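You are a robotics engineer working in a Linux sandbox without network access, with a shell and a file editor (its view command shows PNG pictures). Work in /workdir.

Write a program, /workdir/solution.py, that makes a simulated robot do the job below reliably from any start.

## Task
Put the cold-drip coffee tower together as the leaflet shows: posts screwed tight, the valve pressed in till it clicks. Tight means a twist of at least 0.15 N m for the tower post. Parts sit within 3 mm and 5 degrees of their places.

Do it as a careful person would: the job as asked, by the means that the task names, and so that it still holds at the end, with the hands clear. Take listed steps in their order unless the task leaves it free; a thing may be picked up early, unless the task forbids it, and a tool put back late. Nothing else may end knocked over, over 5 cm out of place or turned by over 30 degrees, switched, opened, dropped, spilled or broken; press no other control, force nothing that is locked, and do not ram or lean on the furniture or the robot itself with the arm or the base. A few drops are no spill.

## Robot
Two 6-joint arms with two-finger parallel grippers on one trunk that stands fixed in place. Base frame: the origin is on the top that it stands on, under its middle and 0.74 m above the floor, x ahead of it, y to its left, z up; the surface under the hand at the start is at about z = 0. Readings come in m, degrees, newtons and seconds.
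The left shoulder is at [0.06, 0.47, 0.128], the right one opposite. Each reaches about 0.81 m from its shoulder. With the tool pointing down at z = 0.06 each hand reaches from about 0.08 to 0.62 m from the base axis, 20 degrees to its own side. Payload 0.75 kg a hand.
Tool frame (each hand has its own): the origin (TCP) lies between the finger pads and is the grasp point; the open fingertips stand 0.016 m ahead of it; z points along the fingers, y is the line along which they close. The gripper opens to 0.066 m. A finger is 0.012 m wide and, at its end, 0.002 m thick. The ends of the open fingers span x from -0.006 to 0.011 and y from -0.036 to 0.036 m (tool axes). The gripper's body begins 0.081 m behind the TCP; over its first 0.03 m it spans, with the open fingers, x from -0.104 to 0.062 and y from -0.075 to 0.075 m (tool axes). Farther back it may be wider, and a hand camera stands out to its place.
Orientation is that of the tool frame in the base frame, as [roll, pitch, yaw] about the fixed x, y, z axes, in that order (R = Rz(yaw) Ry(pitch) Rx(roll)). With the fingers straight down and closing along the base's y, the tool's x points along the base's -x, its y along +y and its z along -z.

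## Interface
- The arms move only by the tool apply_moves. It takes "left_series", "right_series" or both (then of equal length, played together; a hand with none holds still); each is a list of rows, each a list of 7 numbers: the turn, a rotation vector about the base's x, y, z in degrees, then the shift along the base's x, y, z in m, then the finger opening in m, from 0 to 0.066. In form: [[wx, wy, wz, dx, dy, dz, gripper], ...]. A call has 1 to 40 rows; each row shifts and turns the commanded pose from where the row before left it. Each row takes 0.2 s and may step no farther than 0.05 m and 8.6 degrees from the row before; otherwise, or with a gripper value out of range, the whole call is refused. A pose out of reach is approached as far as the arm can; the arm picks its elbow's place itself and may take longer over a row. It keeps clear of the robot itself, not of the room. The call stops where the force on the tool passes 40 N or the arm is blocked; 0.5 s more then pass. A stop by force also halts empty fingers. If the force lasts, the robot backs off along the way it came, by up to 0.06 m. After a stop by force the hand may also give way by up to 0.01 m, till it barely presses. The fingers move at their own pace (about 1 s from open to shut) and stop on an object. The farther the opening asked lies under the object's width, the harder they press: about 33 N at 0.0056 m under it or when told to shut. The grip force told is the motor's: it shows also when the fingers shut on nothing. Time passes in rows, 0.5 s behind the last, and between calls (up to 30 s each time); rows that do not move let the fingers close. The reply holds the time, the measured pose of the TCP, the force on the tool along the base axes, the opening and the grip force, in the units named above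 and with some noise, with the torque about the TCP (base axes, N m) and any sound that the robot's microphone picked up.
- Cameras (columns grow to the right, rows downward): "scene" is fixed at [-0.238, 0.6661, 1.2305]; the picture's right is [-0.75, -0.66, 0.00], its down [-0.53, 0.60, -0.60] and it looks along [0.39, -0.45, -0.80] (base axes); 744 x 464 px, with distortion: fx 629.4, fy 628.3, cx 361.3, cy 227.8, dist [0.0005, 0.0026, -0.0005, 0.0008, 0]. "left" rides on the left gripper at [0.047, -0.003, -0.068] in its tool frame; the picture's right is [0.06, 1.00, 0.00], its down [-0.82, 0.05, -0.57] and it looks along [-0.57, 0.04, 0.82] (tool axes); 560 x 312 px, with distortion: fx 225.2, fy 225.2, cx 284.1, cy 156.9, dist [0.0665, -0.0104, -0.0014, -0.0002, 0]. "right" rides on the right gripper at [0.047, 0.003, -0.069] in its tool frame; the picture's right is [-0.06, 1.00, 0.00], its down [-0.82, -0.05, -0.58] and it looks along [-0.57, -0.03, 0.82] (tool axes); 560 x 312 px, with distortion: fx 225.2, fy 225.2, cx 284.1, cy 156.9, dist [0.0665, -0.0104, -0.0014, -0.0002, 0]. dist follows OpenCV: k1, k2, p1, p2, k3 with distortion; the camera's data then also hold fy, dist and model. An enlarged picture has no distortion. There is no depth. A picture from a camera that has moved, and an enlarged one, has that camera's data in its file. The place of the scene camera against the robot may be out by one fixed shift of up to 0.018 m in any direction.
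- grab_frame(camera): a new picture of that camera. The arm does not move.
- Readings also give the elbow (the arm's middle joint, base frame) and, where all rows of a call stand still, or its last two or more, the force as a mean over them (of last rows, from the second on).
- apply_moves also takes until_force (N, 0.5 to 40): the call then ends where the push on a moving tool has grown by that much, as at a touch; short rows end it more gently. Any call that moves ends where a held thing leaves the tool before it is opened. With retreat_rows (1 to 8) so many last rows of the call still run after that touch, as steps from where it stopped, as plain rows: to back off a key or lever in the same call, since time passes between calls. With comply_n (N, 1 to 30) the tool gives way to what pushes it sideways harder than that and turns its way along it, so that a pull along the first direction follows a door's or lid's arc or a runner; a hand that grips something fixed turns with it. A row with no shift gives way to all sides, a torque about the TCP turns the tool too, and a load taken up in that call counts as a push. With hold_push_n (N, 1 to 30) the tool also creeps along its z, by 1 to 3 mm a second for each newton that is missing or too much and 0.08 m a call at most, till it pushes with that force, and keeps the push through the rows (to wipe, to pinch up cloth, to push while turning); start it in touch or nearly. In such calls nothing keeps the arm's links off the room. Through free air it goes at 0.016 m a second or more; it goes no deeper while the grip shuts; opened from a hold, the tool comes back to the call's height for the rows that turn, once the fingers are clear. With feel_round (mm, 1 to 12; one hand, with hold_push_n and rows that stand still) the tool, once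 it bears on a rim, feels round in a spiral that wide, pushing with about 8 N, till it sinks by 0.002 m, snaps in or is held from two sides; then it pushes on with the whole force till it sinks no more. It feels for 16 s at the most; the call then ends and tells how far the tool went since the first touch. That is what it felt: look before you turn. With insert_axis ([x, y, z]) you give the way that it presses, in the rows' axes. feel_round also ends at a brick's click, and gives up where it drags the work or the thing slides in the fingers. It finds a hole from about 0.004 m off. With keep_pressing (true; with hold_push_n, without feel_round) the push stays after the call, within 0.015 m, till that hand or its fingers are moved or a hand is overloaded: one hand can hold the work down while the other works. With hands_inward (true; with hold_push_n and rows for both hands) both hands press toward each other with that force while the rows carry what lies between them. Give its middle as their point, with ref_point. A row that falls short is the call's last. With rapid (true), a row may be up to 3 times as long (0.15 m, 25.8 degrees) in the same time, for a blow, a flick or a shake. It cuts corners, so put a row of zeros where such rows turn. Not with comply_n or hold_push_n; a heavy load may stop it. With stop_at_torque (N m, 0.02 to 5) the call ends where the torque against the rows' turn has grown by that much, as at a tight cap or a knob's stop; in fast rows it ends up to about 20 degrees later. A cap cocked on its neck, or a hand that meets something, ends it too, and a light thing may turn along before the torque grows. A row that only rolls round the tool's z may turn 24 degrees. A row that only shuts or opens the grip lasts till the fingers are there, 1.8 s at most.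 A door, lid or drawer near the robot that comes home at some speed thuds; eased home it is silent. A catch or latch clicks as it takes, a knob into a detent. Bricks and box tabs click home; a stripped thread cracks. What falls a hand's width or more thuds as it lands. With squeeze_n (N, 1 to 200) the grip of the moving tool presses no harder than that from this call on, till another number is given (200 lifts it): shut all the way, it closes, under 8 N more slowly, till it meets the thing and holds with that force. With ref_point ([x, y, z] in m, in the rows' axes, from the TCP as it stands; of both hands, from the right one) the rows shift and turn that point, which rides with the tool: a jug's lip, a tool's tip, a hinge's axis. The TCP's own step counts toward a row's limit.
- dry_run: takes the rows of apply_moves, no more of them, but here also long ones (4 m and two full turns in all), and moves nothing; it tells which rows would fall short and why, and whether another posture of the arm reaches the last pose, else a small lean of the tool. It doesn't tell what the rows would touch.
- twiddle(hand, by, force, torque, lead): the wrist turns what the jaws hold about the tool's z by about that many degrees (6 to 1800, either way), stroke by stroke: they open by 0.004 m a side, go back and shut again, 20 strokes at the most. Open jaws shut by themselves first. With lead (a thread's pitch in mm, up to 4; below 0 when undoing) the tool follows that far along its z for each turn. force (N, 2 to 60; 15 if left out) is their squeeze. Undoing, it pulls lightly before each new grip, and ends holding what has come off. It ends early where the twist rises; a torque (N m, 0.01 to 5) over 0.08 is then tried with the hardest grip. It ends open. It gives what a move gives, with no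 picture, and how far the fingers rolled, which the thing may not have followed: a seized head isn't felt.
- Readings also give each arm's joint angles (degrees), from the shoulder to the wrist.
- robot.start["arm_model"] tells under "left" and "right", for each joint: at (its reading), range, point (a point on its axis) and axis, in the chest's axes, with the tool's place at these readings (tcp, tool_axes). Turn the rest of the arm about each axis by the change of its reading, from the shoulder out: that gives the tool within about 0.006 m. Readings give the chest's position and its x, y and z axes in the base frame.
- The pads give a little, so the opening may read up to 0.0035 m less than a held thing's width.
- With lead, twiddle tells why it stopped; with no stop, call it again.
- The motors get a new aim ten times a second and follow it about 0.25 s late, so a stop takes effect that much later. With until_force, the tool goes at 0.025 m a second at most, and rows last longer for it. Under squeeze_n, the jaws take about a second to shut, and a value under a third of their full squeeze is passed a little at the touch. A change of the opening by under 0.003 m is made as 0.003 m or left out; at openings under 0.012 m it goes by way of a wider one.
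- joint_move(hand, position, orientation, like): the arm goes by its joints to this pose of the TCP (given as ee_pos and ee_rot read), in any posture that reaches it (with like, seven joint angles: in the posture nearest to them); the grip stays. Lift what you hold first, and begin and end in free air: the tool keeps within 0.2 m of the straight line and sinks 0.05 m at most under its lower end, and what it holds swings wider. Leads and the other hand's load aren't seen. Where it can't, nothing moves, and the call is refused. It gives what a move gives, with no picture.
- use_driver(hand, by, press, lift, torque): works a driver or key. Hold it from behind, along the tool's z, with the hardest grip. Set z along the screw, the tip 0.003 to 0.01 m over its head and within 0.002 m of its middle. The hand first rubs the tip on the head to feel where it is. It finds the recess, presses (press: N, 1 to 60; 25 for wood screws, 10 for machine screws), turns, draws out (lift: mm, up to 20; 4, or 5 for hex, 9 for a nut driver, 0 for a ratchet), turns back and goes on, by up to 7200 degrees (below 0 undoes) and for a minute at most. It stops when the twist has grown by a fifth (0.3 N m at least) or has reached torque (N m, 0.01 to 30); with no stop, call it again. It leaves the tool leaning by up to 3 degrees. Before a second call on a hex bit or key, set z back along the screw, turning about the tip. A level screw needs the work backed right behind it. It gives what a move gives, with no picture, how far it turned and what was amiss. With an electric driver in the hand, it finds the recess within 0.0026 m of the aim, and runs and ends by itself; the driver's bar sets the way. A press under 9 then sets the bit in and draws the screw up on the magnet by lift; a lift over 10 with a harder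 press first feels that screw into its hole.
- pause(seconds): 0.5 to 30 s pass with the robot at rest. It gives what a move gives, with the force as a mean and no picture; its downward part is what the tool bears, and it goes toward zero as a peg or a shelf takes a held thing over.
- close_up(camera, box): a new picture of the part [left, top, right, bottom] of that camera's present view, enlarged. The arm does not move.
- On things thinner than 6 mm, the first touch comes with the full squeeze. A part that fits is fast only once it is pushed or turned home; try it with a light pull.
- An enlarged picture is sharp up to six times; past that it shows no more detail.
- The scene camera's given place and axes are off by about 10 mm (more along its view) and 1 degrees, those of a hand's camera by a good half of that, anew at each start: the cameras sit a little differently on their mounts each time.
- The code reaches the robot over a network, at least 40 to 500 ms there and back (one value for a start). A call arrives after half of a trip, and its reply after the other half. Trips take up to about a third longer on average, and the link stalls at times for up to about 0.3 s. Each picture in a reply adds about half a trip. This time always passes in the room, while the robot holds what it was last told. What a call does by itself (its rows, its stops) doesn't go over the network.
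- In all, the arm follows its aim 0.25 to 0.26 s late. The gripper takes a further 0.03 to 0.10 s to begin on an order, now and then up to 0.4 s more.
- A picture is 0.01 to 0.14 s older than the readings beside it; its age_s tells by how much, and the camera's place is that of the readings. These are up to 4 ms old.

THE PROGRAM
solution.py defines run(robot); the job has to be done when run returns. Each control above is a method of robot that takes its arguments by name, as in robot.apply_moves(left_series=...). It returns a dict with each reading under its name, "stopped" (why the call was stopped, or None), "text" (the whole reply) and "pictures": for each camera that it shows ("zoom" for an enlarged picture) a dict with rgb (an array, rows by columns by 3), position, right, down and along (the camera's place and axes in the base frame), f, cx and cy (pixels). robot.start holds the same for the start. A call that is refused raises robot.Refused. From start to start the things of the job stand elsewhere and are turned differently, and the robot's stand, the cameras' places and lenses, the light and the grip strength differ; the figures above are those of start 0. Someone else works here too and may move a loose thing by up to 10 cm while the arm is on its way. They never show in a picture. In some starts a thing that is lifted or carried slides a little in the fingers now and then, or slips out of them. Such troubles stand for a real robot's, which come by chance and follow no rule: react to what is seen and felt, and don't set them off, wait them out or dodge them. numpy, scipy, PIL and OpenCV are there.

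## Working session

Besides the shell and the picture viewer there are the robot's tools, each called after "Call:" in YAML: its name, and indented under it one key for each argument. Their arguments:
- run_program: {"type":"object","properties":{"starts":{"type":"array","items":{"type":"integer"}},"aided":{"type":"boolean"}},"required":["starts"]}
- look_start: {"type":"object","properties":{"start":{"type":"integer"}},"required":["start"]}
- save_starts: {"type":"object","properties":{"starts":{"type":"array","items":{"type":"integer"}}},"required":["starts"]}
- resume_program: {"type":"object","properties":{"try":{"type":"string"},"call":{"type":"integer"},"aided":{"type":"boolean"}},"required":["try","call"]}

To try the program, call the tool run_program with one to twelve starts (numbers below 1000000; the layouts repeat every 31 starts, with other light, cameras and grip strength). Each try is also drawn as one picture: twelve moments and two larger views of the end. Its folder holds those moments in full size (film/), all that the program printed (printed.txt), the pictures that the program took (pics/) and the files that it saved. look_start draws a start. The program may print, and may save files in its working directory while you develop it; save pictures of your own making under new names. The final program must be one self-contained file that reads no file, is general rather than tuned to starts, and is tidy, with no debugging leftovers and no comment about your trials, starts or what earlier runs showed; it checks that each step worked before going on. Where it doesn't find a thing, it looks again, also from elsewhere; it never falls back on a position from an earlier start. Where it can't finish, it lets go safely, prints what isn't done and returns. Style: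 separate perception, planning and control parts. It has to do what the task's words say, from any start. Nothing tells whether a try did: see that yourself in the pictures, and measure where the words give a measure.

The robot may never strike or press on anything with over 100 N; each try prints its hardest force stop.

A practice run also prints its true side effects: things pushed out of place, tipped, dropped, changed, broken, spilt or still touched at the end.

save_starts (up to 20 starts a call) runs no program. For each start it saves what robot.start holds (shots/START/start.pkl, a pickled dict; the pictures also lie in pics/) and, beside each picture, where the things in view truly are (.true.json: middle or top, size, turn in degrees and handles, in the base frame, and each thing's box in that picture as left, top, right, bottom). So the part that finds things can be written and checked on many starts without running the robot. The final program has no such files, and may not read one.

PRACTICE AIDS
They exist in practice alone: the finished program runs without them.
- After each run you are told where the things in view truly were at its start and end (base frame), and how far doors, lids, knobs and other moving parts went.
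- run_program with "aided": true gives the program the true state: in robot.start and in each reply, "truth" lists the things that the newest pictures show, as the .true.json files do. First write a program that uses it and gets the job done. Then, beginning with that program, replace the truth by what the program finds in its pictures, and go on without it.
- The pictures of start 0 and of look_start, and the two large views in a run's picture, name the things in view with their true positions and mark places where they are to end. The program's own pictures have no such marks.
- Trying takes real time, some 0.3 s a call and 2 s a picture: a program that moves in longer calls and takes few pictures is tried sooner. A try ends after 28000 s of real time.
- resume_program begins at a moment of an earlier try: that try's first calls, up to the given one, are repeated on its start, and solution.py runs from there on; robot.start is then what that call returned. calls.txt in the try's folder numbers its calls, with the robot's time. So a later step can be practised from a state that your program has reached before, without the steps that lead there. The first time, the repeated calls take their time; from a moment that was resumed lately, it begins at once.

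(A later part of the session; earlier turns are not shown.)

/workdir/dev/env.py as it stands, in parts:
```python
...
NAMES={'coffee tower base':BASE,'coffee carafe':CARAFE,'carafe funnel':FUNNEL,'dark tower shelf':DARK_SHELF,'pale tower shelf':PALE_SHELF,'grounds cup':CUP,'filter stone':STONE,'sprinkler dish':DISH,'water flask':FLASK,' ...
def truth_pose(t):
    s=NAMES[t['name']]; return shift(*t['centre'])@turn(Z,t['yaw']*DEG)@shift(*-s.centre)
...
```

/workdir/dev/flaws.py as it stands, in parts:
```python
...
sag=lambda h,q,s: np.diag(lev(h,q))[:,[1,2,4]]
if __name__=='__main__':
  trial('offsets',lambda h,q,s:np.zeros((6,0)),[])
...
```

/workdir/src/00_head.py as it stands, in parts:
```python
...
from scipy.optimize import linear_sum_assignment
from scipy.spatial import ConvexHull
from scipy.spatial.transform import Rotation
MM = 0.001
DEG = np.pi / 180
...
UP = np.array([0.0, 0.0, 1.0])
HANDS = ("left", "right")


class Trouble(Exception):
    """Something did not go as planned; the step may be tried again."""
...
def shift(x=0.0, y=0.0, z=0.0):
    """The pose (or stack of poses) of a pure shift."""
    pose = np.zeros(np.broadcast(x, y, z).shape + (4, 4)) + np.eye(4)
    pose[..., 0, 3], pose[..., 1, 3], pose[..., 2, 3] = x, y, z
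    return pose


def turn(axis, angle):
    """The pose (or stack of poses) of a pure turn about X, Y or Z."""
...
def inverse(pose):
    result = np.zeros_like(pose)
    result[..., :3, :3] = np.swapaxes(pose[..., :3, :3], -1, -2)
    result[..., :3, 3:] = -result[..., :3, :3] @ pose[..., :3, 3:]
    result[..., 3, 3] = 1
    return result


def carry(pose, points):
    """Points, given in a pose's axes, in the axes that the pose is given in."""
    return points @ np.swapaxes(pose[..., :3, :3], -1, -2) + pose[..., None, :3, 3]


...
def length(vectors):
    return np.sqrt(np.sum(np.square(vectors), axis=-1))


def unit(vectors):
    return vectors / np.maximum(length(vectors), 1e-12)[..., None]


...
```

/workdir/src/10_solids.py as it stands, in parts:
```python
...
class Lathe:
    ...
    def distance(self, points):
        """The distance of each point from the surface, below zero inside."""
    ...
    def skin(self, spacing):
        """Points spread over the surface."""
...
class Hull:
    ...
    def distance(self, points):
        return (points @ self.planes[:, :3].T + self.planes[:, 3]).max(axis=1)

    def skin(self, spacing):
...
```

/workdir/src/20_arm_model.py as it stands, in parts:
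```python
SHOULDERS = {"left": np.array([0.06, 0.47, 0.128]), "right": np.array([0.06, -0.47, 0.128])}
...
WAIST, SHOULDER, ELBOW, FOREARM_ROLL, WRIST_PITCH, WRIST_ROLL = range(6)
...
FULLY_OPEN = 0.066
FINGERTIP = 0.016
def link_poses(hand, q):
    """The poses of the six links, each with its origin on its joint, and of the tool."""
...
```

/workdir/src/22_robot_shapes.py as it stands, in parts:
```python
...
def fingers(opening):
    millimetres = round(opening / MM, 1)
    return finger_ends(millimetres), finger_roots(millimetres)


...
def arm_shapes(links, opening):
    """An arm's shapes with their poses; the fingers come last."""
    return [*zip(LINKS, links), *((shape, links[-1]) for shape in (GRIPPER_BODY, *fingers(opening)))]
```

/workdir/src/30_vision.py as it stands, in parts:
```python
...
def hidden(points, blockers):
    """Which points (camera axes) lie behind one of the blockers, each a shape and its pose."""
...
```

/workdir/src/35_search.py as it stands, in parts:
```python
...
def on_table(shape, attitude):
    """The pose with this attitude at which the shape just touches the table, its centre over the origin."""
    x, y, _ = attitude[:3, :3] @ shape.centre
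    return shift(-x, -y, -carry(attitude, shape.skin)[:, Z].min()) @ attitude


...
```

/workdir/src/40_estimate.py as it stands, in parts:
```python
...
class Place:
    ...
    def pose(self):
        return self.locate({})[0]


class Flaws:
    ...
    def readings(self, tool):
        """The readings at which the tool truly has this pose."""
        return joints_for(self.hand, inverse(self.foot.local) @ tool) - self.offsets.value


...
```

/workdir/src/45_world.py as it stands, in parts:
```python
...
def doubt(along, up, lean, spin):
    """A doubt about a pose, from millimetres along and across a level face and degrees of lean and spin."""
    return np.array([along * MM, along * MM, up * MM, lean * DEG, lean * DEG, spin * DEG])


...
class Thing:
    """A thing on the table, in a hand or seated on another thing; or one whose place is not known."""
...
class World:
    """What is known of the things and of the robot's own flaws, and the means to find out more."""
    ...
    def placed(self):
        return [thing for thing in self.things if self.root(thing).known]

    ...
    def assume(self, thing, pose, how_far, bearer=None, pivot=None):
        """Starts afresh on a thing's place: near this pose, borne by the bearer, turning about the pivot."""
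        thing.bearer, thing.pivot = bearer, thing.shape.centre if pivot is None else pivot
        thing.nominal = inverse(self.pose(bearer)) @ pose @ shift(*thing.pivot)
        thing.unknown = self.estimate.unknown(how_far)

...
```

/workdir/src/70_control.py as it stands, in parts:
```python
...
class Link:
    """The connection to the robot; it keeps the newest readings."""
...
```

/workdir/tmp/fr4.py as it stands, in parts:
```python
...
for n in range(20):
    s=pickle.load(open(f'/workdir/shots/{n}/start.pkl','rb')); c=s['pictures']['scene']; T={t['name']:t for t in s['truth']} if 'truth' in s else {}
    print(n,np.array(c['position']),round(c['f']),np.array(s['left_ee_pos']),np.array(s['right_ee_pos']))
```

```bash
cd /workdir && cat dev/env.py dev/s1.py dev/tsearch.py; cat shots/0/pics/000_scene.true.json | head -c 5000; ls runs/011_start0 runs/011_start0/*/ | head -60
```

```text
import os; os.environ["OMP_NUM_THREADS"]=os.environ["OPENBLAS_NUM_THREADS"]="1"
import sys,pickle,glob,time,os
for _f in sorted(glob.glob('/workdir/src/*.py')): exec(compile(open(_f).read(),_f,'exec'))
np.set_printoptions(precision=2,suppress=True,linewidth=170)
NAMES={'coffee tower base':BASE,'coffee carafe':CARAFE,'carafe funnel':FUNNEL,'dark tower shelf':DARK_SHELF,'pale tower shelf':PALE_SHELF,'grounds cup':CUP,'filter stone':STONE,'sprinkler dish':DISH,'water flask':FLASK,'flask lid':LID,'tower post':POST,'drip valve':VALVE}
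def truth_pose(t):
    s=NAMES[t['name']]; return shift(*t['centre'])@turn(Z,t['yaw']*DEG)@shift(*-s.centre)
def cam_pose(c):
    U,_,V=np.linalg.svd(np.stack([c['right'],c['down'],c['along']],1)); return frame(U@V,c['position'])
def overlay(view,items,k=2,blockers=(),gap=4):
    im=cv2.resize(view.rgb[:,:,::-1],None,fx=k,fy=k,interpolation=cv2.INTER_CUBIC) if k!=1 else view.rgb[:,:,::-1].copy()
    for it in items:
        s,T=it[:2]; col=it[2] if len(it)>2 else (255,0,255)
        e,_=visible_edges(view,s,T,[b for b in blockers if b[1] is not T],gap/k)
        for u in view.project(carry(T,e.points)): cv2.circle(im,tuple(int(round(a*8)) for a in (u+.5)*k-.5),7,col,-1,cv2.LINE_AA,3)
    return im
def sheet(ims,cols,path='/workdir/tmp/a.png',w=None):
    if w: ims=[cv2.resize(i,(w,int(i.shape[0]*w/i.shape[1])),interpolation=cv2.INTER_AREA) for i in ims]
    H=max(i.shape[0] for i in ims); W=max(i.shape[1] for i in ims); ims=[np.pad(i,((0,H-i.shape[0]),(0,W-i.shape[1]),(0,0))) for i in ims]; ims+=[ims[0]*0]*(-len(ims)%cols)
    cv2.imwrite(path,np.vstack([np.hstack(ims[i:i+cols]) for i in range(0,len(ims),cols)]))
def label(im,t,y=14):
    cv2.putText(im,str(t),(3,y),cv2.FONT_HERSHEY_SIMPLEX,0.5,(0,0,0),3,cv2.LINE_AA); cv2.putText(im,str(t),(3,y),cv2.FONT_HERSHEY_SIMPLEX,0.5,(0,255,255),1,cv2.LINE_AA); return im
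SURVEYS=sorted(glob.glob('/workdir/runs/01[01]_start*'),key=lambda r:int(r.split('start')[1]))
def zooms(run):
    L=pickle.load(open(f'/workdir/runs/{run}/log.pkl','rb')); out=[]; last=None
    for tag,r,cmd in L:
        if 'clock' in r: last=r
        if 'zoom' in r['pictures']: out.append(dict(tag=tag,pic=r['pictures']['zoom'],reading=last,truth=r.get('truth')))
    return out
def bright(rgb,g=0.55): return (255*(rgb/255.)**g).astype(np.uint8)
def tool_of(reading,hand): return frame(Rotation.from_euler('xyz',reading[hand+'_ee_rot'],degrees=True).as_matrix(),reading[hand+'_ee_pos'])
def survey(n):
    r=[r for r in SURVEYS if r.endswith('start%d'%n)][0]; return r,pickle.load(open(r+'/log.pkl','rb'))
FLAT=np.full((64**3,len(MATERIALS)),76,np.uint8)
def survey_views(n):
    r,d=survey(n); b=pickle.load(open('/workdir/tmp/boot2.pkl','rb'))[r]
    vs=[View(mosaic([l['pic'] for l in d['log'] if l['tag']=='tile']))]+[View(l['pic']) for l in d['log'] if l['camera']!='scene']
    usual={}
    for v,(h,C,B) in zip(vs,b['views']): v.cam=C; v.hand=h; v.balance(C,usual.get(h,v.white)); usual[h]=v.white
    return vs,d,b
SHAPES={s.name:s for s in [*NAMES.values(),LEAFLET,RACK,BLOCK,TRUNK,ARM_FOOT,*LINKS,GRIPPER_BODY,*fingers(.066)]}; SHAPES['x']=finger_roots(66.)
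STARTS=[0,2,4,5,6,8,10,11,16]
def crop(v,s,g,W=270):
    u=v.project(carry(g,s.skin)); c=(u.min(0)+u.max(0))/2; r=np.ptp(u,axis=0).max()*.62; k=W/(2*r); M=np.array([[k,0,-k*(c[0]-r)],[0,k,-k*(c[1]-r)]])
    return View(dict(rgb=cv2.warpAffine(v.rgb,M,(W,W),flags=cv2.INTER_CUBIC),f=v.focal*k,cx=k*v.centre[0]+M[0,2],cy=k*v.centre[1]+M[1,2]))
import pickle
EYE = shift(0.047, 0, -0.068) @ turn(Y, -21 * DEG)
def viewpoint(target,a,e,d,roll):
    return shift(*target)@turn(Z,a)@turn(Y,np.pi/2+e)@turn(Z,roll)@shift(z=-d)@inverse(EYE)
def run(robot):
    link=Link(robot); arms={h:Arm(link,h) for h in HANDS}; log=[]; T={t['name']:t for t in robot.start['truth']}
    def shot(cam,box,tag):
        r=link.call('close_up',camera=cam,box=[int(b) for b in box]); log.append(dict(tag=tag,camera=cam,pic=r['pictures']['zoom'],reading={k:v for k,v in link.reading.items() if k!='pictures'},truth=r.get('truth'),box=box))
    inw={'left':-1,'right':1}
    def go(h,*path):
        a=arms[h]; a.follow(list(path),0.25)
    fold=np.array([0,-52,150,0,45,0])*DEG
    c=robot.start['pictures']['scene']; eye=np.array(c['position']); park={}
    P=np.array(list(itertools.product(np.linspace(.1,.55,8),np.linspace(-.5,.4,12),[0,.1])))
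    for h in HANDS:
        a=arms[h]; a.take_over(); best=None
        for w in range(0,121,15):
          for f in (fold,np.array([0,-20,135,0,35,0])*DEG):
            q=f.copy(); q[0]=-inw[h]*w*DEG; L=link_poses(h,q); J=np.array([L[k][:3,3] for k in (1,2,3,6)]); S=np.vstack([np.linspace(u,v,6) for u,v in zip(J,J[1:])])
            d=unit(P-eye); o=S-eye; m=(np.sum(o*o,1)[None]-(d@o.T)**2<0.055**2).any(1); cost=np.sum(m*(1+3*(abs(P[:,1])<.15)))+w*0.02
            if best is None or cost<best[0]: best=(cost,q)
        park[h]=best[1]; q=np.array([0,-35,110,0,70,0])*DEG; q[0]=a.q[0]; go(h,q,park[h])
    C=np.array(list(itertools.product([-.03,.72],[-.58,.55],[0,.15])))-eye; z=C@c['along']; u=np.stack([C@c['right']/z,C@c['down']/z],1)*c['f']+[c['cx'],c['cy']]
    lo=np.clip(u.min(0),0,[744,464]); hi=np.clip(u.max(0),0,[744,464]); k=c['f']/length(eye-[.3,-.1,0])/950
    n=np.ceil((hi-lo)/(np.array([744,464])*k)-0.25).astype(int); print('tiles',n,lo,hi)
    s=((hi-lo)/n/[744,464]).max()*np.array([744,464])+4; s=np.minimum(s,[744,464])
    for x in np.linspace(min(lo[0],744-s[0]),max(hi[0]-s[0],0),n[0]):
        for y in np.linspace(min(lo[1],464-s[1]),max(hi[1]-s[1],0),n[1]): shot('scene',[x,y,x+s[0],y+s[1]],'tile')
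    B=np.array(T['coffee tower base']['centre'])*[1,1,0]+[0,0,.06]
    for h in HANDS:
        for w in (5,45,80):
            a=inw[h]*w*DEG; t=SHOULDERS[h]*[1,1,0]+0.34*np.array([np.cos(a),np.sin(a),0])
            go(h,joints_for(h,viewpoint(t,a,66*DEG,0.42,0))); shot(h,[0,0,560,312],'over')
        v=B-SHOULDERS[h]; az=np.arctan2(v[1],v[0])
        for da,e,d,roll in ((0,45,.40,0),(inw[h]*25,52,.33,50),(-inw[h]*18,52,.32,-55),(0,66,.27,0)):
            for k in range(12):
                V=viewpoint(B,az+da*DEG*(1-k/12),(e-2.5*k)*DEG,d+0.012*k,roll*DEG); q=joints_for(h,V)
                if np.all(q>JOINT_RANGE[:,0]+15*DEG) and np.all(q<JOINT_RANGE[:,1]-5*DEG) and V[2,3]>0.19 and V[0,3]<0.4: go(h,q); shot(h,[0,0,560,312],'base'); break
            else: print('no view',da,e)
        q=np.array([0,-35,110,0,70,0])*DEG; q[0]=arms[h].q[0]; go(h,q,park[h])
    pickle.dump(dict(log=log,start=robot.start),open('log.pkl','wb'))
exec(open('/workdir/dev/env.py').read())
ims=[]; ALL=[BASE,LEAFLET,BLOCK,PALE_SHELF,DARK_SHELF,RACK,CARAFE,FLASK,CUP,POST,POST,POST,LID,VALVE,STONE,DISH,FUNNEL]
I=[int(a) for a in sys.argv[1].split(',')]
for n in map(int,sys.argv[2:]):
  vs,d,b=survey_views(n)
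  for i in I:
    v=vs[i]; C=cam_pose(v.picture) if i==0 else v.cam; t0=time.time()
    for a,P in b['views'][i][2]:
        if SHAPES[a] not in NAMES.values(): v.claim(SHAPES[a],P)
    T=[(NAMES[t['name']],np.array(t['centre']),t['tilt']) for t in d['start']['truth'] if t['name'] in NAMES]
    F=identify(v,C,ALL); out=[]; left=list(ALL)
    for f in F:
        c=carry(f.pose,f.shape.centre[None])[0]; left.remove(f.shape); e=[(length(c-p),t) for a,p,t in T if a is f.shape]
        bad=e and (min(e)[0]>(.06 if i==0 else .025) or abs(min(e)[1]-tilt_of(f.pose)/DEG)>12)
        out.append(f"{f.shape.name[:5]} {f.score:.2f}{'(WRONG %d %d)'%(min(e)[0]*1000,tilt_of(f.pose)/DEG) if bad else ''}")
    print(n,i,f'{time.time()-t0:.0f}s',', '.join(out),'| missing',[s.name for s in left] if i==0 else len(left)); ims.append(overlay(v,[(f.shape,inverse(C)@f.pose) for f in F],1,gap=5))
sheet(ims,3,w=640)
{"time_s": 0.0, "things": [{"name": "coffee tower base", "centre": [0.187, -0.078, 0.073], "size": [0.19, 0.133, 0.146], "yaw": 87.0, "tilt": 0, "foot_top_z": [0.0, 0.146], "box": [393, 188, 489, 289]}, {"name": "coffee carafe", "centre": [0.338, 0.053, 0.036], "size": [0.082, 0.082, 0.072], "yaw": 118.0, "tilt": 0, "foot_top_z": [0.0, 0.072], "box": [344, 229, 373, 260]}, {"name": "carafe funnel", "centre": [0.009, 0.15, 0.01], "size": [0.058, 0.058, 0.02], "yaw": -9.0, "tilt": 0, "foot_top_z": [0.0, 0.02], "box": [427, 345, 455, 374]}, {"name": "dark tower shelf", "centre": [0.23, 0.29, 0.018], "size": [0.176, 0.106, 0.012], "yaw": -90.0, "tilt": 0, "foot_top_z": [0.012, 0.024], "box": [290, 313, 359, 381]}, {"name": "pale tower shelf", "centre": [0.368, 0.373, 0.015], "size": [0.176, 0.106, 0.012], "yaw": 77.0, "tilt": 6, "foot_top_z": [0.0, 0.029], "box": [199, 289, 276, 347]}, {"name":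 "grounds cup", "centre": [0.511, -0.364, 0.037], "size": [0.054, 0.054, 0.074], "yaw": -118.0, "tilt": 0, "foot_top_z": [0.0, 0.074], "box": [403, 95, 423, 126]}, {"name": "filter stone", "centre": [0.259, -0.37, 0.022], "size": [0.046, 0.046, 0.043], "yaw": -27.0, "tilt": 0, "foot_top_z": [0.0, 0.043], "box": [479, 153, 496, 172]}, {"name": "sprinkler dish", "centre": [0.423, -0.497, 0.01], "size": [0.058, 0.058, 0.02], "yaw": -168.0, "tilt": 0, "foot_top_z": [0.0, 0.02], "box": [457, 100, 478, 117]}, {"name": "water flask", "centre": [0.219, -0.476, 0.04], "size": [0.076, 0.076, 0.08], "yaw": -95.0, "tilt": 0, "foot_top_z": [0.0, 0.08], "box": [509, 123, 542, 159]}, {"name": "flask lid", "centre": [0.509, -0.139, 0.014], "size": [0.056, 0.056, 0.027], "yaw": 76.0, "tilt": 0, "foot_top_z": [0.0, 0.027], "box": [346, 155, 360, 170]}, {"name": "tower post", "centre": [0.105, -0.206, 0.05], "size": [0.022, 0.022, 0.1], "yaw": -84.0, "tilt": 0, "foot_top_z": [0.0, 0.1], "box": [495, 209, 511, 239]}, {"name": "tower post", "centre": [0.284, -0.24, 0.05], "size": [0.022, 0.022, 0.1], "yaw": -70.0, "tilt": 0, "foot_top_z": [0.0, 0.1], "box": [445, 162, 458, 192]}, {"name": "tower post", "centre": [0.164, -0.241, 0.05], "size": [0.022, 0.022, 0.1], "yaw": -111.0, "tilt": 0, "foot_top_z": [0.0, 0.1], "box": [484, 186, 500, 218]}, {"name": "drip valve", "centre": [0.403, -0.062, 0.02], "size": [0.048, 0.048, 0.04], "yaw": 23.0, "tilt": 0, "foot_top_z": [0.0, 0.04]}, {"name": "leaflet", "centre": [0.556, 0.289, 0.133], "size": [0.42, 0.193, 0.265], "yaw": -91.0, "tilt": 0, "foot_top_z": [0.0, 0.265], "box": [88, 116, 312, 340]}]}runs/011_start0:
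calls.txt
film
film.png
log.pkl
pics
printed.txt
solution.py

runs/011_start0/film/:
00_0s.png
01_8s.png
02_13s.png
03_19s.png
04_24s.png
05_31s.png
06_49s.png
07_55s.png
08_60s.png
09_68s.png
10_78s.png
11_78s.png

runs/011_start0/pics/:
000_left.json
000_left.png
000_right.json
000_right.png
000_scene.json
000_scene.png
007_zoom.json
007_zoom.png
008_zoom.json
008_zoom.png
009_zoom.json
009_zoom.png
010_zoom.json
010_zoom.png
011_zoom.json
011_zoom.png
012_zoom.json
012_zoom.png
014_zoom.json
014_zoom.png
017_zoom.json
017_zoom.png
020_zoom.json
020_zoom.png
022_zoom.json
022_zoom.png
025_zoom.json
025_zoom.png
028_zoom.json
028_zoom.png
030_zoom.json
030_zoom.png
034_zoom.json
034_zoom.png
037_zoom.json
037_zoom.png
```

View /workdir/start0/pics/000_scene.png

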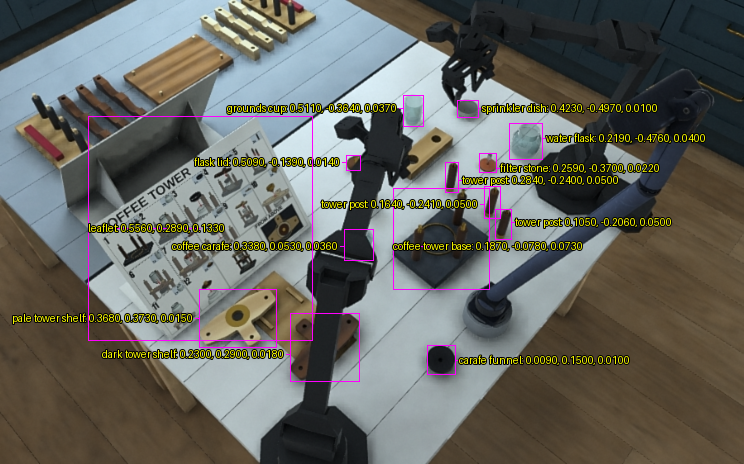

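View /workdir/runs/011_start0/film.png

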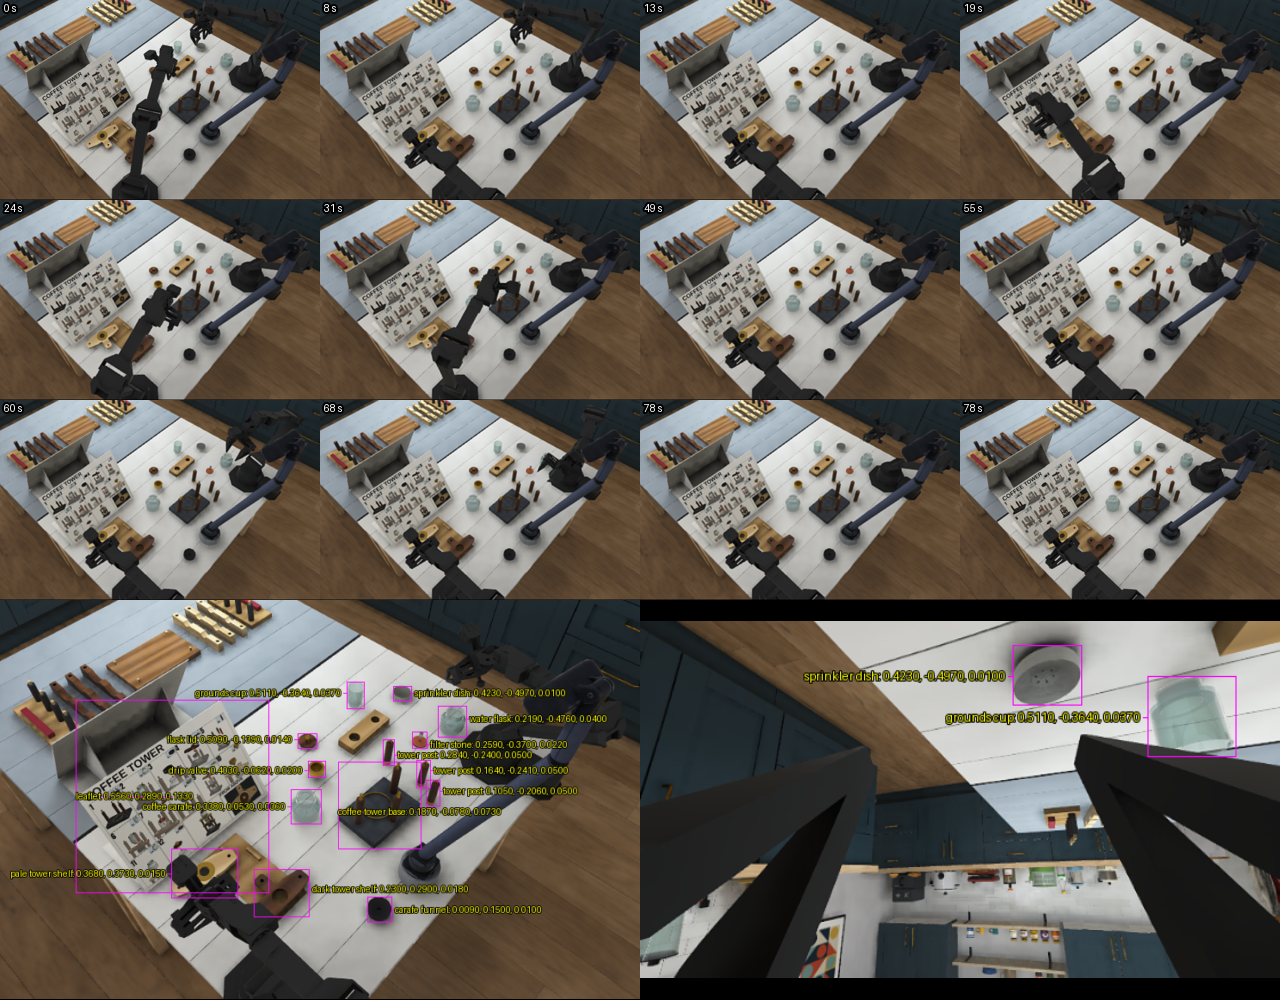

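```bash
cd /workdir && cat runs/011_start0/calls.txt | head -20 | cut -c1-200; cat runs/011_start0/printed.txt | cut -c1-300; ls tmp | head -50; python3 -c "
import pickle
d=pickle.load(open('runs/011_start0/log.pkl','rb'))
print(d['start'].keys()); print(d['start']['text'][:1500])
print(d['log'][8]['reading']['text'])
"; cat start0/pics/000_scene.json | head -c 1200
```

```text
1 0.9 s joint_move
2 7.6 s apply_moves
3 8.6 s joint_move
4 13.4 s apply_moves
5 13.6 s close_up
6 14.0 s close_up
7 14.4 s close_up
8 14.8 s close_up
9 15.1 s close_up
10 15.5 s close_up
11 18.4 s apply_moves
12 18.6 s close_up
13 21.3 s apply_moves
14 21.5 s close_up
15 24.2 s apply_moves
16 24.4 s close_up
17 26.5 s apply_moves
18 26.8 s close_up
19 31.1 s apply_moves
20 31.3 s close_up
tiles [2 3] [47.4944211 13.6886563] [637.59784651 464.        ]
a.png
b.png
boot.pkl
boot2.pkl
c.png
cal1.py
cal2.py
cal_006_start14.pkl
col.pkl
d_carafe_funnel0.png
d_carafe_funnel1.png
d_carafe_funnel2.png
d_coffee_carafe0.png
d_coffee_carafe1.png
d_coffee_carafe2.png
d_dark_tower_shelf0.png
d_dark_tower_shelf1.png
d_drip_valve0.png
d_drip_valve1.png
d_filter_stone0.png
d_filter_stone1.png
d_filter_stone2.png
d_flask_lid0.png
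d_flask_lid1.png
d_flask_lid2.png
d_grounds_cup0.png
d_grounds_cup1.png
d_grounds_cup2.png
d_grounds_cup3.png
d_pale_tower_shelf0.png
d_pale_tower_shelf1.png
d_sprinkler_dish0.png
d_sprinkler_dish1.png
d_sprinkler_dish2.png
d_water_flask0.png
d_water_flask1.png
dims.py
fb.py
fb2.py
fr.py
fr2.py
fr3.py
fr4.py
h0.png
h10.png
h11.png
h16.png
h2.png
h4.png
h5.png
dict_keys(['stopped', 'text', 'clock', 'left_ee_pos', 'left_ee_rot', 'left_force', 'left_ft_torque', 'left_gripper_width', 'left_grasp_force', 'left_joint angles', 'left_elbow', 'right_ee_pos', 'right_ee_rot', 'right_force', 'right_ft_torque', 'right_gripper_width', 'right_grasp_force', 'right_joint angles', 'right_elbow', 'chest position', 'chest axes', 'truth', 'pictures', 'arm_model'])
clock: 0.0
left_ee_pos: [0.2889, 0.0266, 0.2287]
left_ee_rot: [179.4, -0.3, 179.9]
left_force: [0.3, 0.0, -0.6]
left_ft_torque: [0.01, 0.01, -0.04]
left_gripper_width: 0.066
left_grasp_force: 0.0
left_joint angles: [62.7, 32.9, 0.0, 41.5, 0.0, 106.3, 62.6]
left_elbow: [0.158, 0.2812, 0.3481]
right_ee_pos: [0.3105, -0.2803, 0.278]
right_ee_rot: [-179.6, -0.5, -179.9]
right_force: [-0.2, 0.2, 0.0]
right_ft_torque: [-0.01, 0.0, -0.03]
right_gripper_width: 0.066
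right_grasp_force: 0.0
right_joint angles: [37.1, -7.5, 0.0, 89.0, 0.0, 99.2, 37.0]
right_elbow: [0.0761, -0.4579, 0.433]
chest position: [0.0, -0.0, 0.1281]
chest axes: [[1.0, 0.0, 0.0], [0.0, 1.0, 0.0], [0.0, 0.0, 1.0]]
clock: 24.2
left_ee_pos: [0.0997, 0.2543, 0.3178]
left_ee_rot: [-179.9, 2.7, 100.3]
left_force: [1.3, 0.6, 0.5]
left_ft_torque: [-0.02, -0.05, -0.02]
left_gripper_width: 0.066
left_grasp_force: 0.0
left_joint angles: [79.4, -25.5, 0.0, 97.4, 0.1, 105.4, -0.3]
left_elbow: [0.0462, 0.5441, 0.4242]
right_ee_pos: [0.27, -0.5267, 0.1598]
right_ee_rot: [180.0, 37.4, 164.9]
right_force: [1.5, -1.0, 0.5]
right_ft_torque: [0.0, 0.07, -0.03]
right_gripper_width: 0.066
right_grasp_force: 0.1
right_joint angles: [-15.2, -52.3, 0.0, 150.0, 0.2, 45.0, -0.3]
right_elbow: [-0.134, -0.4168, 0.3578]
left joints allow a turn about the tool's z of: [170.0, -170.0]
chest position: [0.0, -0.0, 0.1281]
chest axes: [[1.0, 0.0, 0.0], [0.0, 1.0, 0.0], [0.0, 0.0, 1.0]]
{"position": [-0.238, 0.6661, 1.2305], "right": [-0.7536, -0.6574, 0.0], "down": [-0.5274, 0.6045, -0.597], "along": [0.3924, -0.4499, -0.8022], "f": 629.4, "cx": 361.3, "cy": 227.8, "fy": 628.3, "dist": [0.0005, 0.0026, -0.0005, 0.0008, 0], "model": "radial", "age_s": 0.067}
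```

```bash
cd /workdir && cat > src/50_room.py <<'EOF'
# ======================================================================================
# PLANNING
# ======================================================================================

USABLE_RANGE = np.array([[-150, 150], [-80, 64], [30, 168], [-150, 150], [13, 121], [-167, 167]]) * DEG
FOLDED = np.array([[0, -35, 110, 0, 70, 0], [0, -52, 150, 0, 45, 0], [0, -20, 135, 0, 35, 0]]) * DEG
RAISED = np.array([[0, -35, 85, 0, 70, 0], [0, -10, 60, 0, 85, 0]]) * DEG


def strain(q):
    """How awkward postures are: zero well inside the joints' ranges, infinite outside them."""
    margin = np.minimum(q - USABLE_RANGE[:, 0], USABLE_RANGE[:, 1] - q)
    cost = np.sum(np.maximum(1 - margin / (15 * DEG), 0) ** 2, axis=-1)
    return np.where(np.all(margin > 0, axis=-1), cost, np.inf)


def at_waist(q, waist):
    return np.append(waist, q[1:])


@functools.lru_cache(maxsize=512)
def probes(solid, spacing):
    return solid.skin(spacing)


class Room:
    """All that one arm, and what it holds, has to keep clear of."""
    FAR = 0.04
    MARGINS = np.array([15, 15, 15, 15, 15, 7, 1.5, 5, 0]) * MM     # as in `arm_shapes`, then the load

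    def __init__(self, world, hand, but=(), other_arm=None):
        self.flaws, self.hand = world.flaws[hand], hand
        other = OTHER_HAND[hand]
        links = world.links(other) if other_arm is None else world.flaws[other].links(other_arm)
        items = FIXTURES + [(LINKS[0], world.links(hand)[0])] + arm_shapes(links, world.link.opening(other))
        items += [(thing.shape, world.pose(thing)) for thing in world.placed()
                  if thing.bearer != hand and thing not in but]
        self.solids = [(solid, inverse(pose)) for shape, pose in items for solid in shape.bulk]
        skins = [carry(pose, probes(solid, solid.radius / 3)) for shape, pose in items for solid in shape.bulk]
        self.low = np.array([skin.min(axis=0) for skin in skins])
        self.high = np.array([skin.max(axis=0) for skin in skins])

    def clearance(self, q, opening, load=None):
        """For each posture, the room to spare toward things and toward the table.

        The load is a shape and its pose in the tool's axes.
        """
        links = self.flaws.links(q)
        shapes = arm_shapes(links, opening) + ([(load[0], links[-1] @ load[1])] if load else [])
        moving = [(solid, poses, margin) for (shape, poses), margin in zip(shapes, self.MARGINS) for solid in shape.bulk]
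        things, table = np.full((2, len(q)), self.FAR)
        for solid, poses, margin in moving[3:]:
            points = probes(solid, max(5 * MM, 1.3 * margin, solid.radius / 12))
            table = np.minimum(table, (poses[:, Z, :3] @ points.T + poses[:, Z, 3:]).min(axis=1) - margin)
            centres = carry(poses, solid.centre[None])
            apart = length(np.maximum(np.maximum(self.low - centres, centres - self.high), 0)) - solid.radius - margin
            for k in np.argsort(apart.min(axis=0)):
                rows = np.flatnonzero((apart[:, k] < things) & (things > -5 * MM))
                if len(rows):
                    things[rows] = np.minimum(things[rows], self._gap(k, poses[rows], points, margin + things[rows]) - margin)
        return things, table

    def _gap(self, k, poses, points, of_interest):
        solid, to_solid = self.solids[k]
        spots = carry(poses, points)
        outside = np.maximum(self.low[k] - spots, spots - self.high[k]).max(axis=2)
        near = outside < np.maximum(of_interest, 0)[:, None]
        gaps = np.full(near.shape, np.inf)
        gaps[near] = np.maximum(solid.distance(carry(to_solid, spots[near])), outside[near])
        return gaps.min(axis=1)

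    def cost(self, tools, opening, roomy=12 * MM):
        """How poor each tool pose is to be at: infinite where it is out of reach or collides."""
        q = self.flaws.readings(tools)
        cost = strain(q)
        rows = np.flatnonzero(np.isfinite(cost))
        if len(rows):
            things, table = self.clearance(q[rows], opening)
            cost[rows] += np.where(np.minimum(things, table) > 0, 2 * np.maximum(1 - things / roomy, 0) ** 2, np.inf)
        return cost


def travel_between(a, b):
    return length((a - b) * [0.5, 0.5, 0.4, 0.15, 0.2, 0.08])


def waypoints(room, start, goal):
    """Postures that a path may go through: above and behind its ends, folded up, and some at random."""
    tools = room.flaws.links(np.array([start, goal]))[-1]
    poses = [shift(z=height) @ tools for height in (0.04, 0.08, 0.13, 0.19, 0.26)]
    poses += [tools @ shift(z=-distance) for distance in (0.05, 0.11)]
    lifted = room.flaws.readings(np.concatenate(poses))
    shoulder_back = [end - np.eye(6)[SHOULDER] * angle * DEG for end in (start, goal) for angle in (10, 22, 36)]
    folded = np.array([posture + np.array([1, 0, 0, 0, 0, 1]) * (start + share * (goal - start))
                       for posture in (FOLDED[0], *RAISED) for share in (0, 0.5, 1)])
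    random = np.random.default_rng(0)
    nodes = np.vstack([lifted, shoulder_back, folded])
    nodes = nodes[np.isfinite(strain(nodes))]
    nodes = np.vstack([nodes, random.choice(nodes, 30) + random.normal(0, 12 * DEG, (30, 6))])
    return np.vstack([start, goal, nodes[np.isfinite(strain(nodes))]])


def route(room, start, goal, opening, load, margin):
    """A short path of postures that keeps the margin, or near its ends as much as there is there."""
    ends = room.flaws.links(np.array([start, goal]))[-1]
    at_ends = np.minimum(*room.clearance(np.array([start, goal]), opening, load)) - 1.5 * MM

    def spare(q):
        tools = room.flaws.links(q)[-1]
        away = length(tools[:, None, :3, 3] - ends[:, :3, 3]) + 0.1 * length(tools[:, None, :3, X] - ends[:, :3, X])
        needed = np.minimum(np.min(at_ends + 0.12 * np.maximum(away - 0.03, 0), axis=1), margin)
        return np.minimum(*room.clearance(q, opening, load)) - needed

    nodes = waypoints(room, start, goal)
    nodes = nodes[spare(nodes) >= 0]
    lengths = travel_between(nodes[:, None], nodes) + 0.03
    free = set()
    for _ in range(250):
        _, before = csgraph.dijkstra(lengths, indices=0, return_predecessors=True)
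        path = [1]
        while path[0] > 0:
            path.insert(0, before[path[0]])
        if path[0] < 0:
            break
        for a, b in zip(path, path[1:]):
            if (a, b) not in free:
                q = np.linspace(nodes[a], nodes[b], int(lengths[a, b] / 0.014) + 2)
                if spare(q[::4]).min() < 0 or spare(q).min() < 0:
                    lengths[a, b] = lengths[b, a] = np.inf
                    break
                free.add((a, b))
        else:
            return nodes[path[1:]]
    raise Trouble(f"the {room.hand} arm has no free path")
EOF
cat > src/52_views.py <<'EOF'
EYE = shift(0.047, 0, -0.068) @ turn(Y, -21 * DEG)      # looks just past the fingertips


def bearing(hand, point):
    x, y = point[:2] - SHOULDERS[hand][:2]
    return np.arctan2(y, x)


def viewpoint(room, target, distance, blockers, seen_from=(), headroom=25 * MM):
    """A posture from which the hand's camera has a free view of the target, unlike the postures given."""
    choices = itertools.product((-50, -25, 0, 25, 50), (35, 50, 65, 80), (-55, 0, 55), (1, 1.25))
    aside, elevation, roll, farther = np.array(list(choices)).T
    eyes = (shift(*target) @ turn(Z, bearing(room.hand, target) + aside * DEG) @ turn(Y, (90 + elevation) * DEG)
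            @ turn(Z, roll * DEG) @ shift(z=-distance * farther))
    q = room.flaws.readings(eyes @ inverse(EYE))
    cost = strain(q) + 3 * (farther - 1) + ((elevation - 58) / 30) ** 2 + 0.002 * (np.abs(aside) + np.abs(roll))
    for earlier in seen_from:
        cost += 3 * np.exp(-np.nan_to_num(length((q - earlier) * [2, 1, 1, 1, 1, 0.6]) / (45 * DEG)) ** 2)
    for k in np.flatnonzero(np.isfinite(cost)):
        around = target + 0.025 * np.array([[0, 0, 0], [1, 0, 0], [-1, 0, 0], [0, 1, 0], [0, -1, 0]]) - eyes[k, :3, 3]
        cost[k] += 4 * hidden(around, [(shape, shift(*-eyes[k, :3, 3]) @ pose) for shape, pose in blockers]).mean()
    for k in np.argsort(cost)[:np.isfinite(cost).sum()]:
        things, table = room.clearance(q[k:k + 1], FULLY_OPEN)
        if things[0] >= headroom and table[0] >= Room.FAR:
            return q[k]
    return None


def parking(hand, eye, points, weights):
    """Folded postures, those first in which the arm hides least of the points from the eye."""
    outward = 1 if hand == "left" else -1
    postures = np.array([at_waist(q, outward * waist * DEG) for q in FOLDED[1:] for waist in range(-15, 121, 15)])
    joints = np.stack([link_poses(hand, postures)[k][:, :3, 3] for k in (SHOULDER, ELBOW, WRIST_PITCH, -1)], axis=1)
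    spine = np.linspace(joints[:, :-1], joints[:, 1:], 6, axis=1).reshape(len(postures), -1, 3) - eye
    missed_by = np.sum(spine ** 2, axis=2)[..., None] - (spine @ unit(points - eye).T) ** 2
    covered = (missed_by < 0.055 ** 2).any(axis=1) @ weights / weights.sum()
    return postures[np.argsort(covered + 0.005 * np.abs(postures[:, WAIST]))]
EOF
cat > src/54_grasps.py <<'EOF'
@dataclass(frozen=True)
class Pinch:
    """A place at which a part can be taken, in millimetres; the fingertips go `reach` past it."""
    height: float
    width: float
    reach: float = 5
    at: tuple = (0, 0)
    yaws: tuple = tuple(range(0, 360, 15))
    cost: float = 0.0


SHELF_PINCHES = [Pinch(8, 56, 4, (-26, 0), (0, 180), 0.2), Pinch(8, 56, 4, (26, 0), (0, 180), 0.2),
                 Pinch(8, 32, 4, (0, 43), (90, 270)), Pinch(8, 32, 4, (0, 62), (90, 270), 0.7)]
PINCHES = {
    CARAFE: [Pinch(64, 54, 6)],
    FUNNEL: [Pinch(14, 58)],
    DARK_SHELF: SHELF_PINCHES,
    POST: [Pinch(76, 22, 8), Pinch(50, 22, 6, cost=1.5)],
    CUP: [Pinch(64, 54, 7), Pinch(40, 54, 7, cost=1.5)],
    STONE: [Pinch(38.5, 12, 4)],
    DISH: [Pinch(14, 58)],
    PALE_SHELF: SHELF_PINCHES,
    VALVE: [Pinch(33, 48)],
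    FLASK: [Pinch(73, 54)],
    LID: [Pinch(21, 18, 4), Pinch(10.5, 56, 3, cost=2)],
}
PAD_MIDDLE = 2 * MM


@dataclass(frozen=True)
class Grasp:
    """A way to hold a part: the tool leans about the line between the pads, away from the part's axis."""
    pinch: Pinch
    lean: float
    yaw: float

    @property
    def width(self):
        return self.pinch.width * MM

    @property
    def opening(self):
        return min(self.width + 14 * MM, FULLY_OPEN)

    @property
    def release(self):
        return self.width + 6 * MM

    @property
    def point(self):
        return np.array([*self.pinch.at, self.pinch.height]) * MM

    @functools.cached_property
    def tool(self):
        """The tool's pose in the part's axes."""
        return (shift(*self.point) @ turn(Z, self.yaw * DEG) @ turn(Y, (180 - self.lean) * DEG)
                @ shift(-PAD_MIDDLE, 0, self.pinch.reach * MM - FINGERTIP))


@functools.cache
def grasps_of(shape):
    """All the grasps that the open hand can come to, along its own axis, without touching the part."""
    grasps = []
    for pinch, lean in itertools.product(PINCHES[shape], range(-170, 181, 10)):
        for yaws in [pinch.yaws] if shape.round else [(yaw,) for yaw in pinch.yaws]:
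            grasp = Grasp(pinch, lean, yaws[0])
            hand = np.vstack([part.skin for part in (GRIPPER_BODY, *fingers(grasp.opening))])
            hand = np.vstack([hand - back * UP for back in (0, 0.015, 0.03)])
            if shape.distance(carry(grasp.tool, hand[length(hand) < 0.15])).min() > 2 * MM:
                grasps += [Grasp(pinch, lean, yaw) for yaw in yaws]
    return grasps


def levelled(shape, pose):
    """A round part's pose, spun about its axis so that its y is level."""
    if not shape.round or abs(pose[Z, Z]) > 0.995:
        return pose
    return pose @ turn(Z, np.arctan2(pose[Z, Y], pose[Z, X]))


def grasp_costs(room, shape, pose, taking):
    """The cost of each of a shape's grasps, for taking it from this pose or for putting it there."""
    grasps = grasps_of(shape)
    tools = pose @ np.array([grasp.tool for grasp in grasps])
    slant = np.arccos(np.clip(-tools[:, Z, Z], -1, 1))
    costs = np.where(slant < 75 * DEG, (slant / (40 * DEG)) ** 2 + [grasp.pinch.cost / 2 for grasp in grasps], np.inf)
    if taking:
        costs[np.abs(tools[:, Z, Y]) > 0.3] = np.inf
    for pinch in PINCHES[shape]:
        rows = np.flatnonzero([grasp.pinch is pinch for grasp in grasps])
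        ways = [tools, shift(z=0.03) @ tools] + ([tools @ shift(z=-0.045)] if taking else [])
        for way, weight in zip(ways, (1, 0.3, 0.3)):
            rows = rows[np.isfinite(costs[rows])]
            if len(rows):
                grasp = grasps[rows[0]]
                costs[rows] += weight * room.cost(way[rows], grasp.opening if taking else grasp.release)
    return costs


def best_of_like(shape, costs):
    """For each grasp, the least cost among those that hold the part alike."""
    if not shape.round:
        return costs
    return np.repeat(costs.reshape(-1, len(Pinch.yaws)).min(axis=1), len(Pinch.yaws))
EOF
python3 - <<'EOF'
import re
p='/workdir/src/00_head.py'; s=open(p).read()
s=s.replace('from scipy.spatial import ConvexHull','from scipy.sparse import csgraph\nfrom scipy.spatial import ConvexHull')
s=s.replace('HANDS = ("left", "right")\n','HANDS = ("left", "right")\nOTHER_HAND = {"left": "right", "right": "left"}\n')
open(p,'w').write(s)
EOF
cat > dev/tplan.py <<'EOF'
exec(open('/workdir/dev/env.py').read())
import json
class FakeLink:
    def __init__(s,start): s.reading=start; s.q={'left':at_waist(FOLDED[1],30*DEG),'right':at_waist(FOLDED[1],-30*DEG)}
    def joints(s,h): return s.q[h]
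    def opening(s,h): return .066
    tool=Link.tool
ORDER=[(CARAFE,(0,0,24)),(FUNNEL,(0,0,89)),(DARK_SHELF,(0,0,126)),*[(POST,(x,y,138)) for x,y in STUDS],(CUP,(0,0,120)),(STONE,(0,0,141.5)),(DISH,(0,0,187)),(PALE_SHELF,(0,0,226)),(VALVE,(0,0,214)),(FLASK,(0,0,243)),(LID,(0,0,315))]
def fake_world(n):
    st=pickle.load(open(f'/workdir/shots/{n}/start.pkl','rb')); T=[]
    for f in glob.glob(f'/workdir/shots/{n}/pics/*.true.json'):
        for t in json.load(open(f))['things']:
            if not any(t['name']==u['name'] and t['centre']==u['centre'] for u in T): T.append(t)
    NAMES['leaflet']=LEAFLET; T=[t for t in T if t['name'] in NAMES]
    w=World(FakeLink(st),[NAMES[t['name']] for t in T])
    for th,t in zip(w.things,T):
        P=truth_pose(t)
        if th.shape is LEAFLET: P=shift(*t['centre'][:2])@turn(Z,t['yaw']*DEG)
        if t['tilt']>20: P=shift(*t['centre'][:2])@on_table(th.shape,turn(Y,t['tilt']*DEG))
        elif t['tilt']>0: P=shift(z=.004)@P
        w.assume(th,P,doubt(1,1,1,1))
    return w
if __name__=='__main__':
  for n in map(int,sys.argv[1:]):
    w=fake_world(n); B=w.pose(next(t for t in w.things if t.shape is BASE)); out=[]; t0=time.time(); done=[]
    for s,at in ORDER:
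        th=next((t for t in w.things if t.shape is s and t not in done),None); G=B@shift(*np.array(at)*MM)
        if th is None:
            th=Thing(s); w.things.append(th); w.assume(th,shift(.3,-.3),doubt(1,1,1,1))
        best=[]
        for h in HANDS:
            room=Room(w,h,[th]); a=grasp_costs(room,s,levelled(s,w.pose(th)),True); b=grasp_costs(room,s,G,False); c=a+best_of_like(s,b); k=c.argmin(); g=grasps_of(s)[k]
            best.append((c[k],h[0].upper(),g.lean,a.min(),b.min()))
        m=min(best); out.append(f"{s.name[:4]} {m[1]}{m[2]}:{m[0]:.1f}"+('' if m[0]<6 else str([(round(x[3],1),round(x[4],1)) for x in best]).replace('np.float64','')))
        w.assume(th,G,doubt(1,1,1,1)); done.append(th)
    print(n,B[:2,3],f'{time.time()-t0:.0f}s',' '.join(out),flush=True)
EOF
(python3 dev/tplan.py 0 1 2 3 4 5 6 7 8 9 > tmp/p1.txt 2>&1 &  python3 dev/tplan.py 10 11 12 13 14 15 16 17 18 19 > tmp/p2.txt 2>&1; wait); cat tmp/p1.txt tmp/p2.txt
```

```text
0 [ 0.2  -0.08] 6s cara L-10:0.4 funn L10:1.0 dark L10:0.3 post R0:0.0 post R0:0.0 post R0:0.0 cup R0:0.1 filt R0:1.3 spri R0:0.9 pale L20:0.7 valv R0:1.3 flas R10:0.1 lid R10:0.3
1 [ 0.31 -0.03] 3s cara L0:0.3 funn L10:1.0 dark L0:0.0 post R0:0.0 post R20:0.5 post R20:0.5 cup R0:0.1 filt L-120:inf[((0.3), (inf)), ((1.2), (1.3))] spri R10:1.0 pale L10:0.3 valv R-10:1.7 flas R30:1.1 lid R-40:2.6
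2 [0.23 0.11] 3s cara L0:0.2 funn L10:1.2 dark L0:0.0 post R30:1.1 post R30:1.2 post R50:3.3 cup R30:1.7 filt L-120:inf[((1.0), (1.3)), ((0.6), (inf))] spri R30:2.1 pale L0:0.0 valv L-20:2.1 flas R50:1.9 lid R50:6.4[((inf), (0.1)), ((0.0), (1.7))]
3 [ 0.45 -0.02] 3s cara L60:6.9[((0.0), (4.6)), ((inf), (1.2))] funn R10:1.3 dark L-20:0.7 post R-20:0.5 post L20:0.5 post R-20:0.5 cup R-30:1.9 filt L-120:inf[((0.1), (inf)), ((0.0), (inf))] spri R30:2.1 pale L-40:2.2 valv R-30:2.9 flas R40:2.2 lid R50:6.4[((inf), (2.4)), ((0.2), (1.6))]
4 [0.31 0.08] 4s cara L0:0.2 funn L0:0.9 dark L0:0.0 post L-10:1.9 post L-20:0.5 post R-40:2.0 cup L0:0.8 filt L-120:inf[((1.0), (1.3)), ((0.0), (inf))] spri R30:2.2 pale L10:0.1 valv L-30:2.9 flas L-20:0.5 lid R50:6.4[((inf), (0.3)), ((0.0), (1.7))]
5 [ 0.2  -0.03] 4s cara L-10:0.4 funn L0:0.9 dark L0:0.0 post R0:0.0 post R-20:0.5 post R0:0.0 cup R-10:0.3 filt R0:1.3 spri R0:0.9 pale L10:0.3 valv R-40:2.7 flas R30:0.6 lid R20:0.5
6 [0.32 0.04] 3s cara L0:0.2 funn L0:0.9 dark L0:0.0 post R40:2.0 post R-10:0.1 post R30:1.1 cup L-30:1.7 filt L0:1.3 spri R20:1.5 pale L-10:0.3 valv R-30:2.8 flas R40:2.0 lid R-40:2.3
7 [0.18 0.12] 4s cara L0:0.2 funn L0:0.9 dark L0:0.0 post R-10:0.2 post L30:1.1 post R30:1.1 cup L0:0.1 filt L-120:inf[((0.4), (1.3)), ((0.0), (inf))] spri R-30:2.1 pale L0:0.0 valv R30:3.3 flas L20:0.6 lid R50:6.4[((inf), (0.1)), ((0.0), (1.7))]
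8 [ 0.3  -0.04] 4s cara L10:0.7 funn R0:0.9 dark L10:0.3 post L-10:0.1 post R0:0.0 post R10:0.1 cup R0:0.1 filt L-120:inf[((inf), (inf)), ((1.0), (1.3))] spri R0:0.9 pale L-20:0.8 valv R-10:1.5 flas R20:0.9 lid R-30:1.1
9 [0.19 0.  ] 4s cara R0:0.2 funn L0:0.9 dark L0:0.0 post R0:0.0 post R-10:0.1 post R0:0.0 cup R0:0.1 filt R0:1.3 spri R0:0.9 pale L0:0.2 valv R-10:1.5 flas R20:0.7 lid R-30:1.1
10 [0.2  0.03] 6s cara L0:0.2 funn L0:0.9 dark L0:0.0 post R30:1.1 post R0:0.0 post R-20:0.5 cup R0:0.3 filt R0:1.5 spri R10:1.0 pale L0:0.1 valv R-20:2.2 flas L30:1.1 lid R-30:1.4
11 [0.14 0.02] 5s cara L0:0.2 funn L0:0.9 dark L0:0.0 post R20:0.5 post R0:0.0 post R10:0.1 cup R0:0.1 filt L0:1.3 spri R0:0.9 pale L0:0.0 valv R-10:1.6 flas R20:0.5 lid R-30:1.1
12 [0.42 0.04] 3s cara L0:0.4 funn L10:1.0 dark L0:0.3 post L-40:2.0 post R30:1.2 post R20:0.6 cup R-30:2.3 filt L-120:inf[((inf), (inf)), ((0.0), (inf))] spri R-40:3.0 pale L-20:0.7 valv R-40:3.8 flas L40:2.0 lid R50:6.5[((inf), (1.2)), ((0.0), (2.4))]
13 [0.44 0.07] 3s cara L0:0.3 funn L20:1.8 dark L-10:0.3 post L30:1.1 post R30:1.3 post R30:1.2 cup R-60:6.7[((inf), (0.9)), ((0.2), (4.4))] filt L10:2.4 spri R-40:3.2 pale L30:2.2 valv R-50:4.8 flas R60:4.5 lid L-70:inf[((inf), (1.1)), ((0.0), (3.5))]
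14 [ 0.22 -0.08] 4s cara L10:0.7 funn R0:0.9 dark L10:0.3 post R0:0.0 post R0:0.0 post R0:0.0 cup R0:0.1 filt R0:1.3 spri R0:0.9 pale L20:0.7 valv R-10:1.7 flas R10:0.1 lid R10:0.4
15 [ 0.32 -0.05] 4s cara R-10:0.4 funn L10:1.1 dark L-10:0.2 post R0:0.0 post R20:0.5 post R0:0.0 cup R0:0.1 filt R0:1.3 spri R0:0.9 pale L30:1.3 valv R-20:2.3 flas R20:0.6 lid R-30:1.1
16 [ 0.3  -0.05] 4s cara R-10:0.5 funn R0:0.9 dark L10:0.3 post L10:0.2 post R0:0.0 post R10:0.1 cup R0:0.1 filt R0:1.3 spri R0:0.9 pale L20:0.8 valv R-10:1.5 flas R20:0.3 lid R-30:1.1
17 [0.41 0.07] 3s cara L0:0.2 funn L0:0.9 dark L-10:0.2 post L30:1.1 post L30:1.1 post R30:1.1 cup R-40:4.0 filt L-120:inf[((0.6), (2.0)), ((0.0), (inf))] spri R-40:3.0 pale L-20:0.7 valv R-50:4.7 flas L-50:3.2 lid L-70:inf[((inf), (1.0)), ((0.3), (2.4))]
18 [ 0.34 -0.03] 3s cara L-10:0.4 funn L10:1.1 dark L10:0.3 post R0:0.0 post R20:0.7 post R0:0.0 cup R0:0.3 filt R0:1.5 spri R10:1.0 pale L20:0.8 valv R-20:2.1 flas R-30:1.1 lid R-30:1.4
19 [ 0.37 -0.08] 3s cara L-20:1.6 funn R0:0.9 dark L20:0.7 post R-10:0.1 post R0:0.1 post R20:0.5 cup R-10:0.6 filt R0:1.3 spri R0:1.0 pale L-30:1.9 valv R-10:1.6 flas R30:1.1 lid R-30:1.1
```

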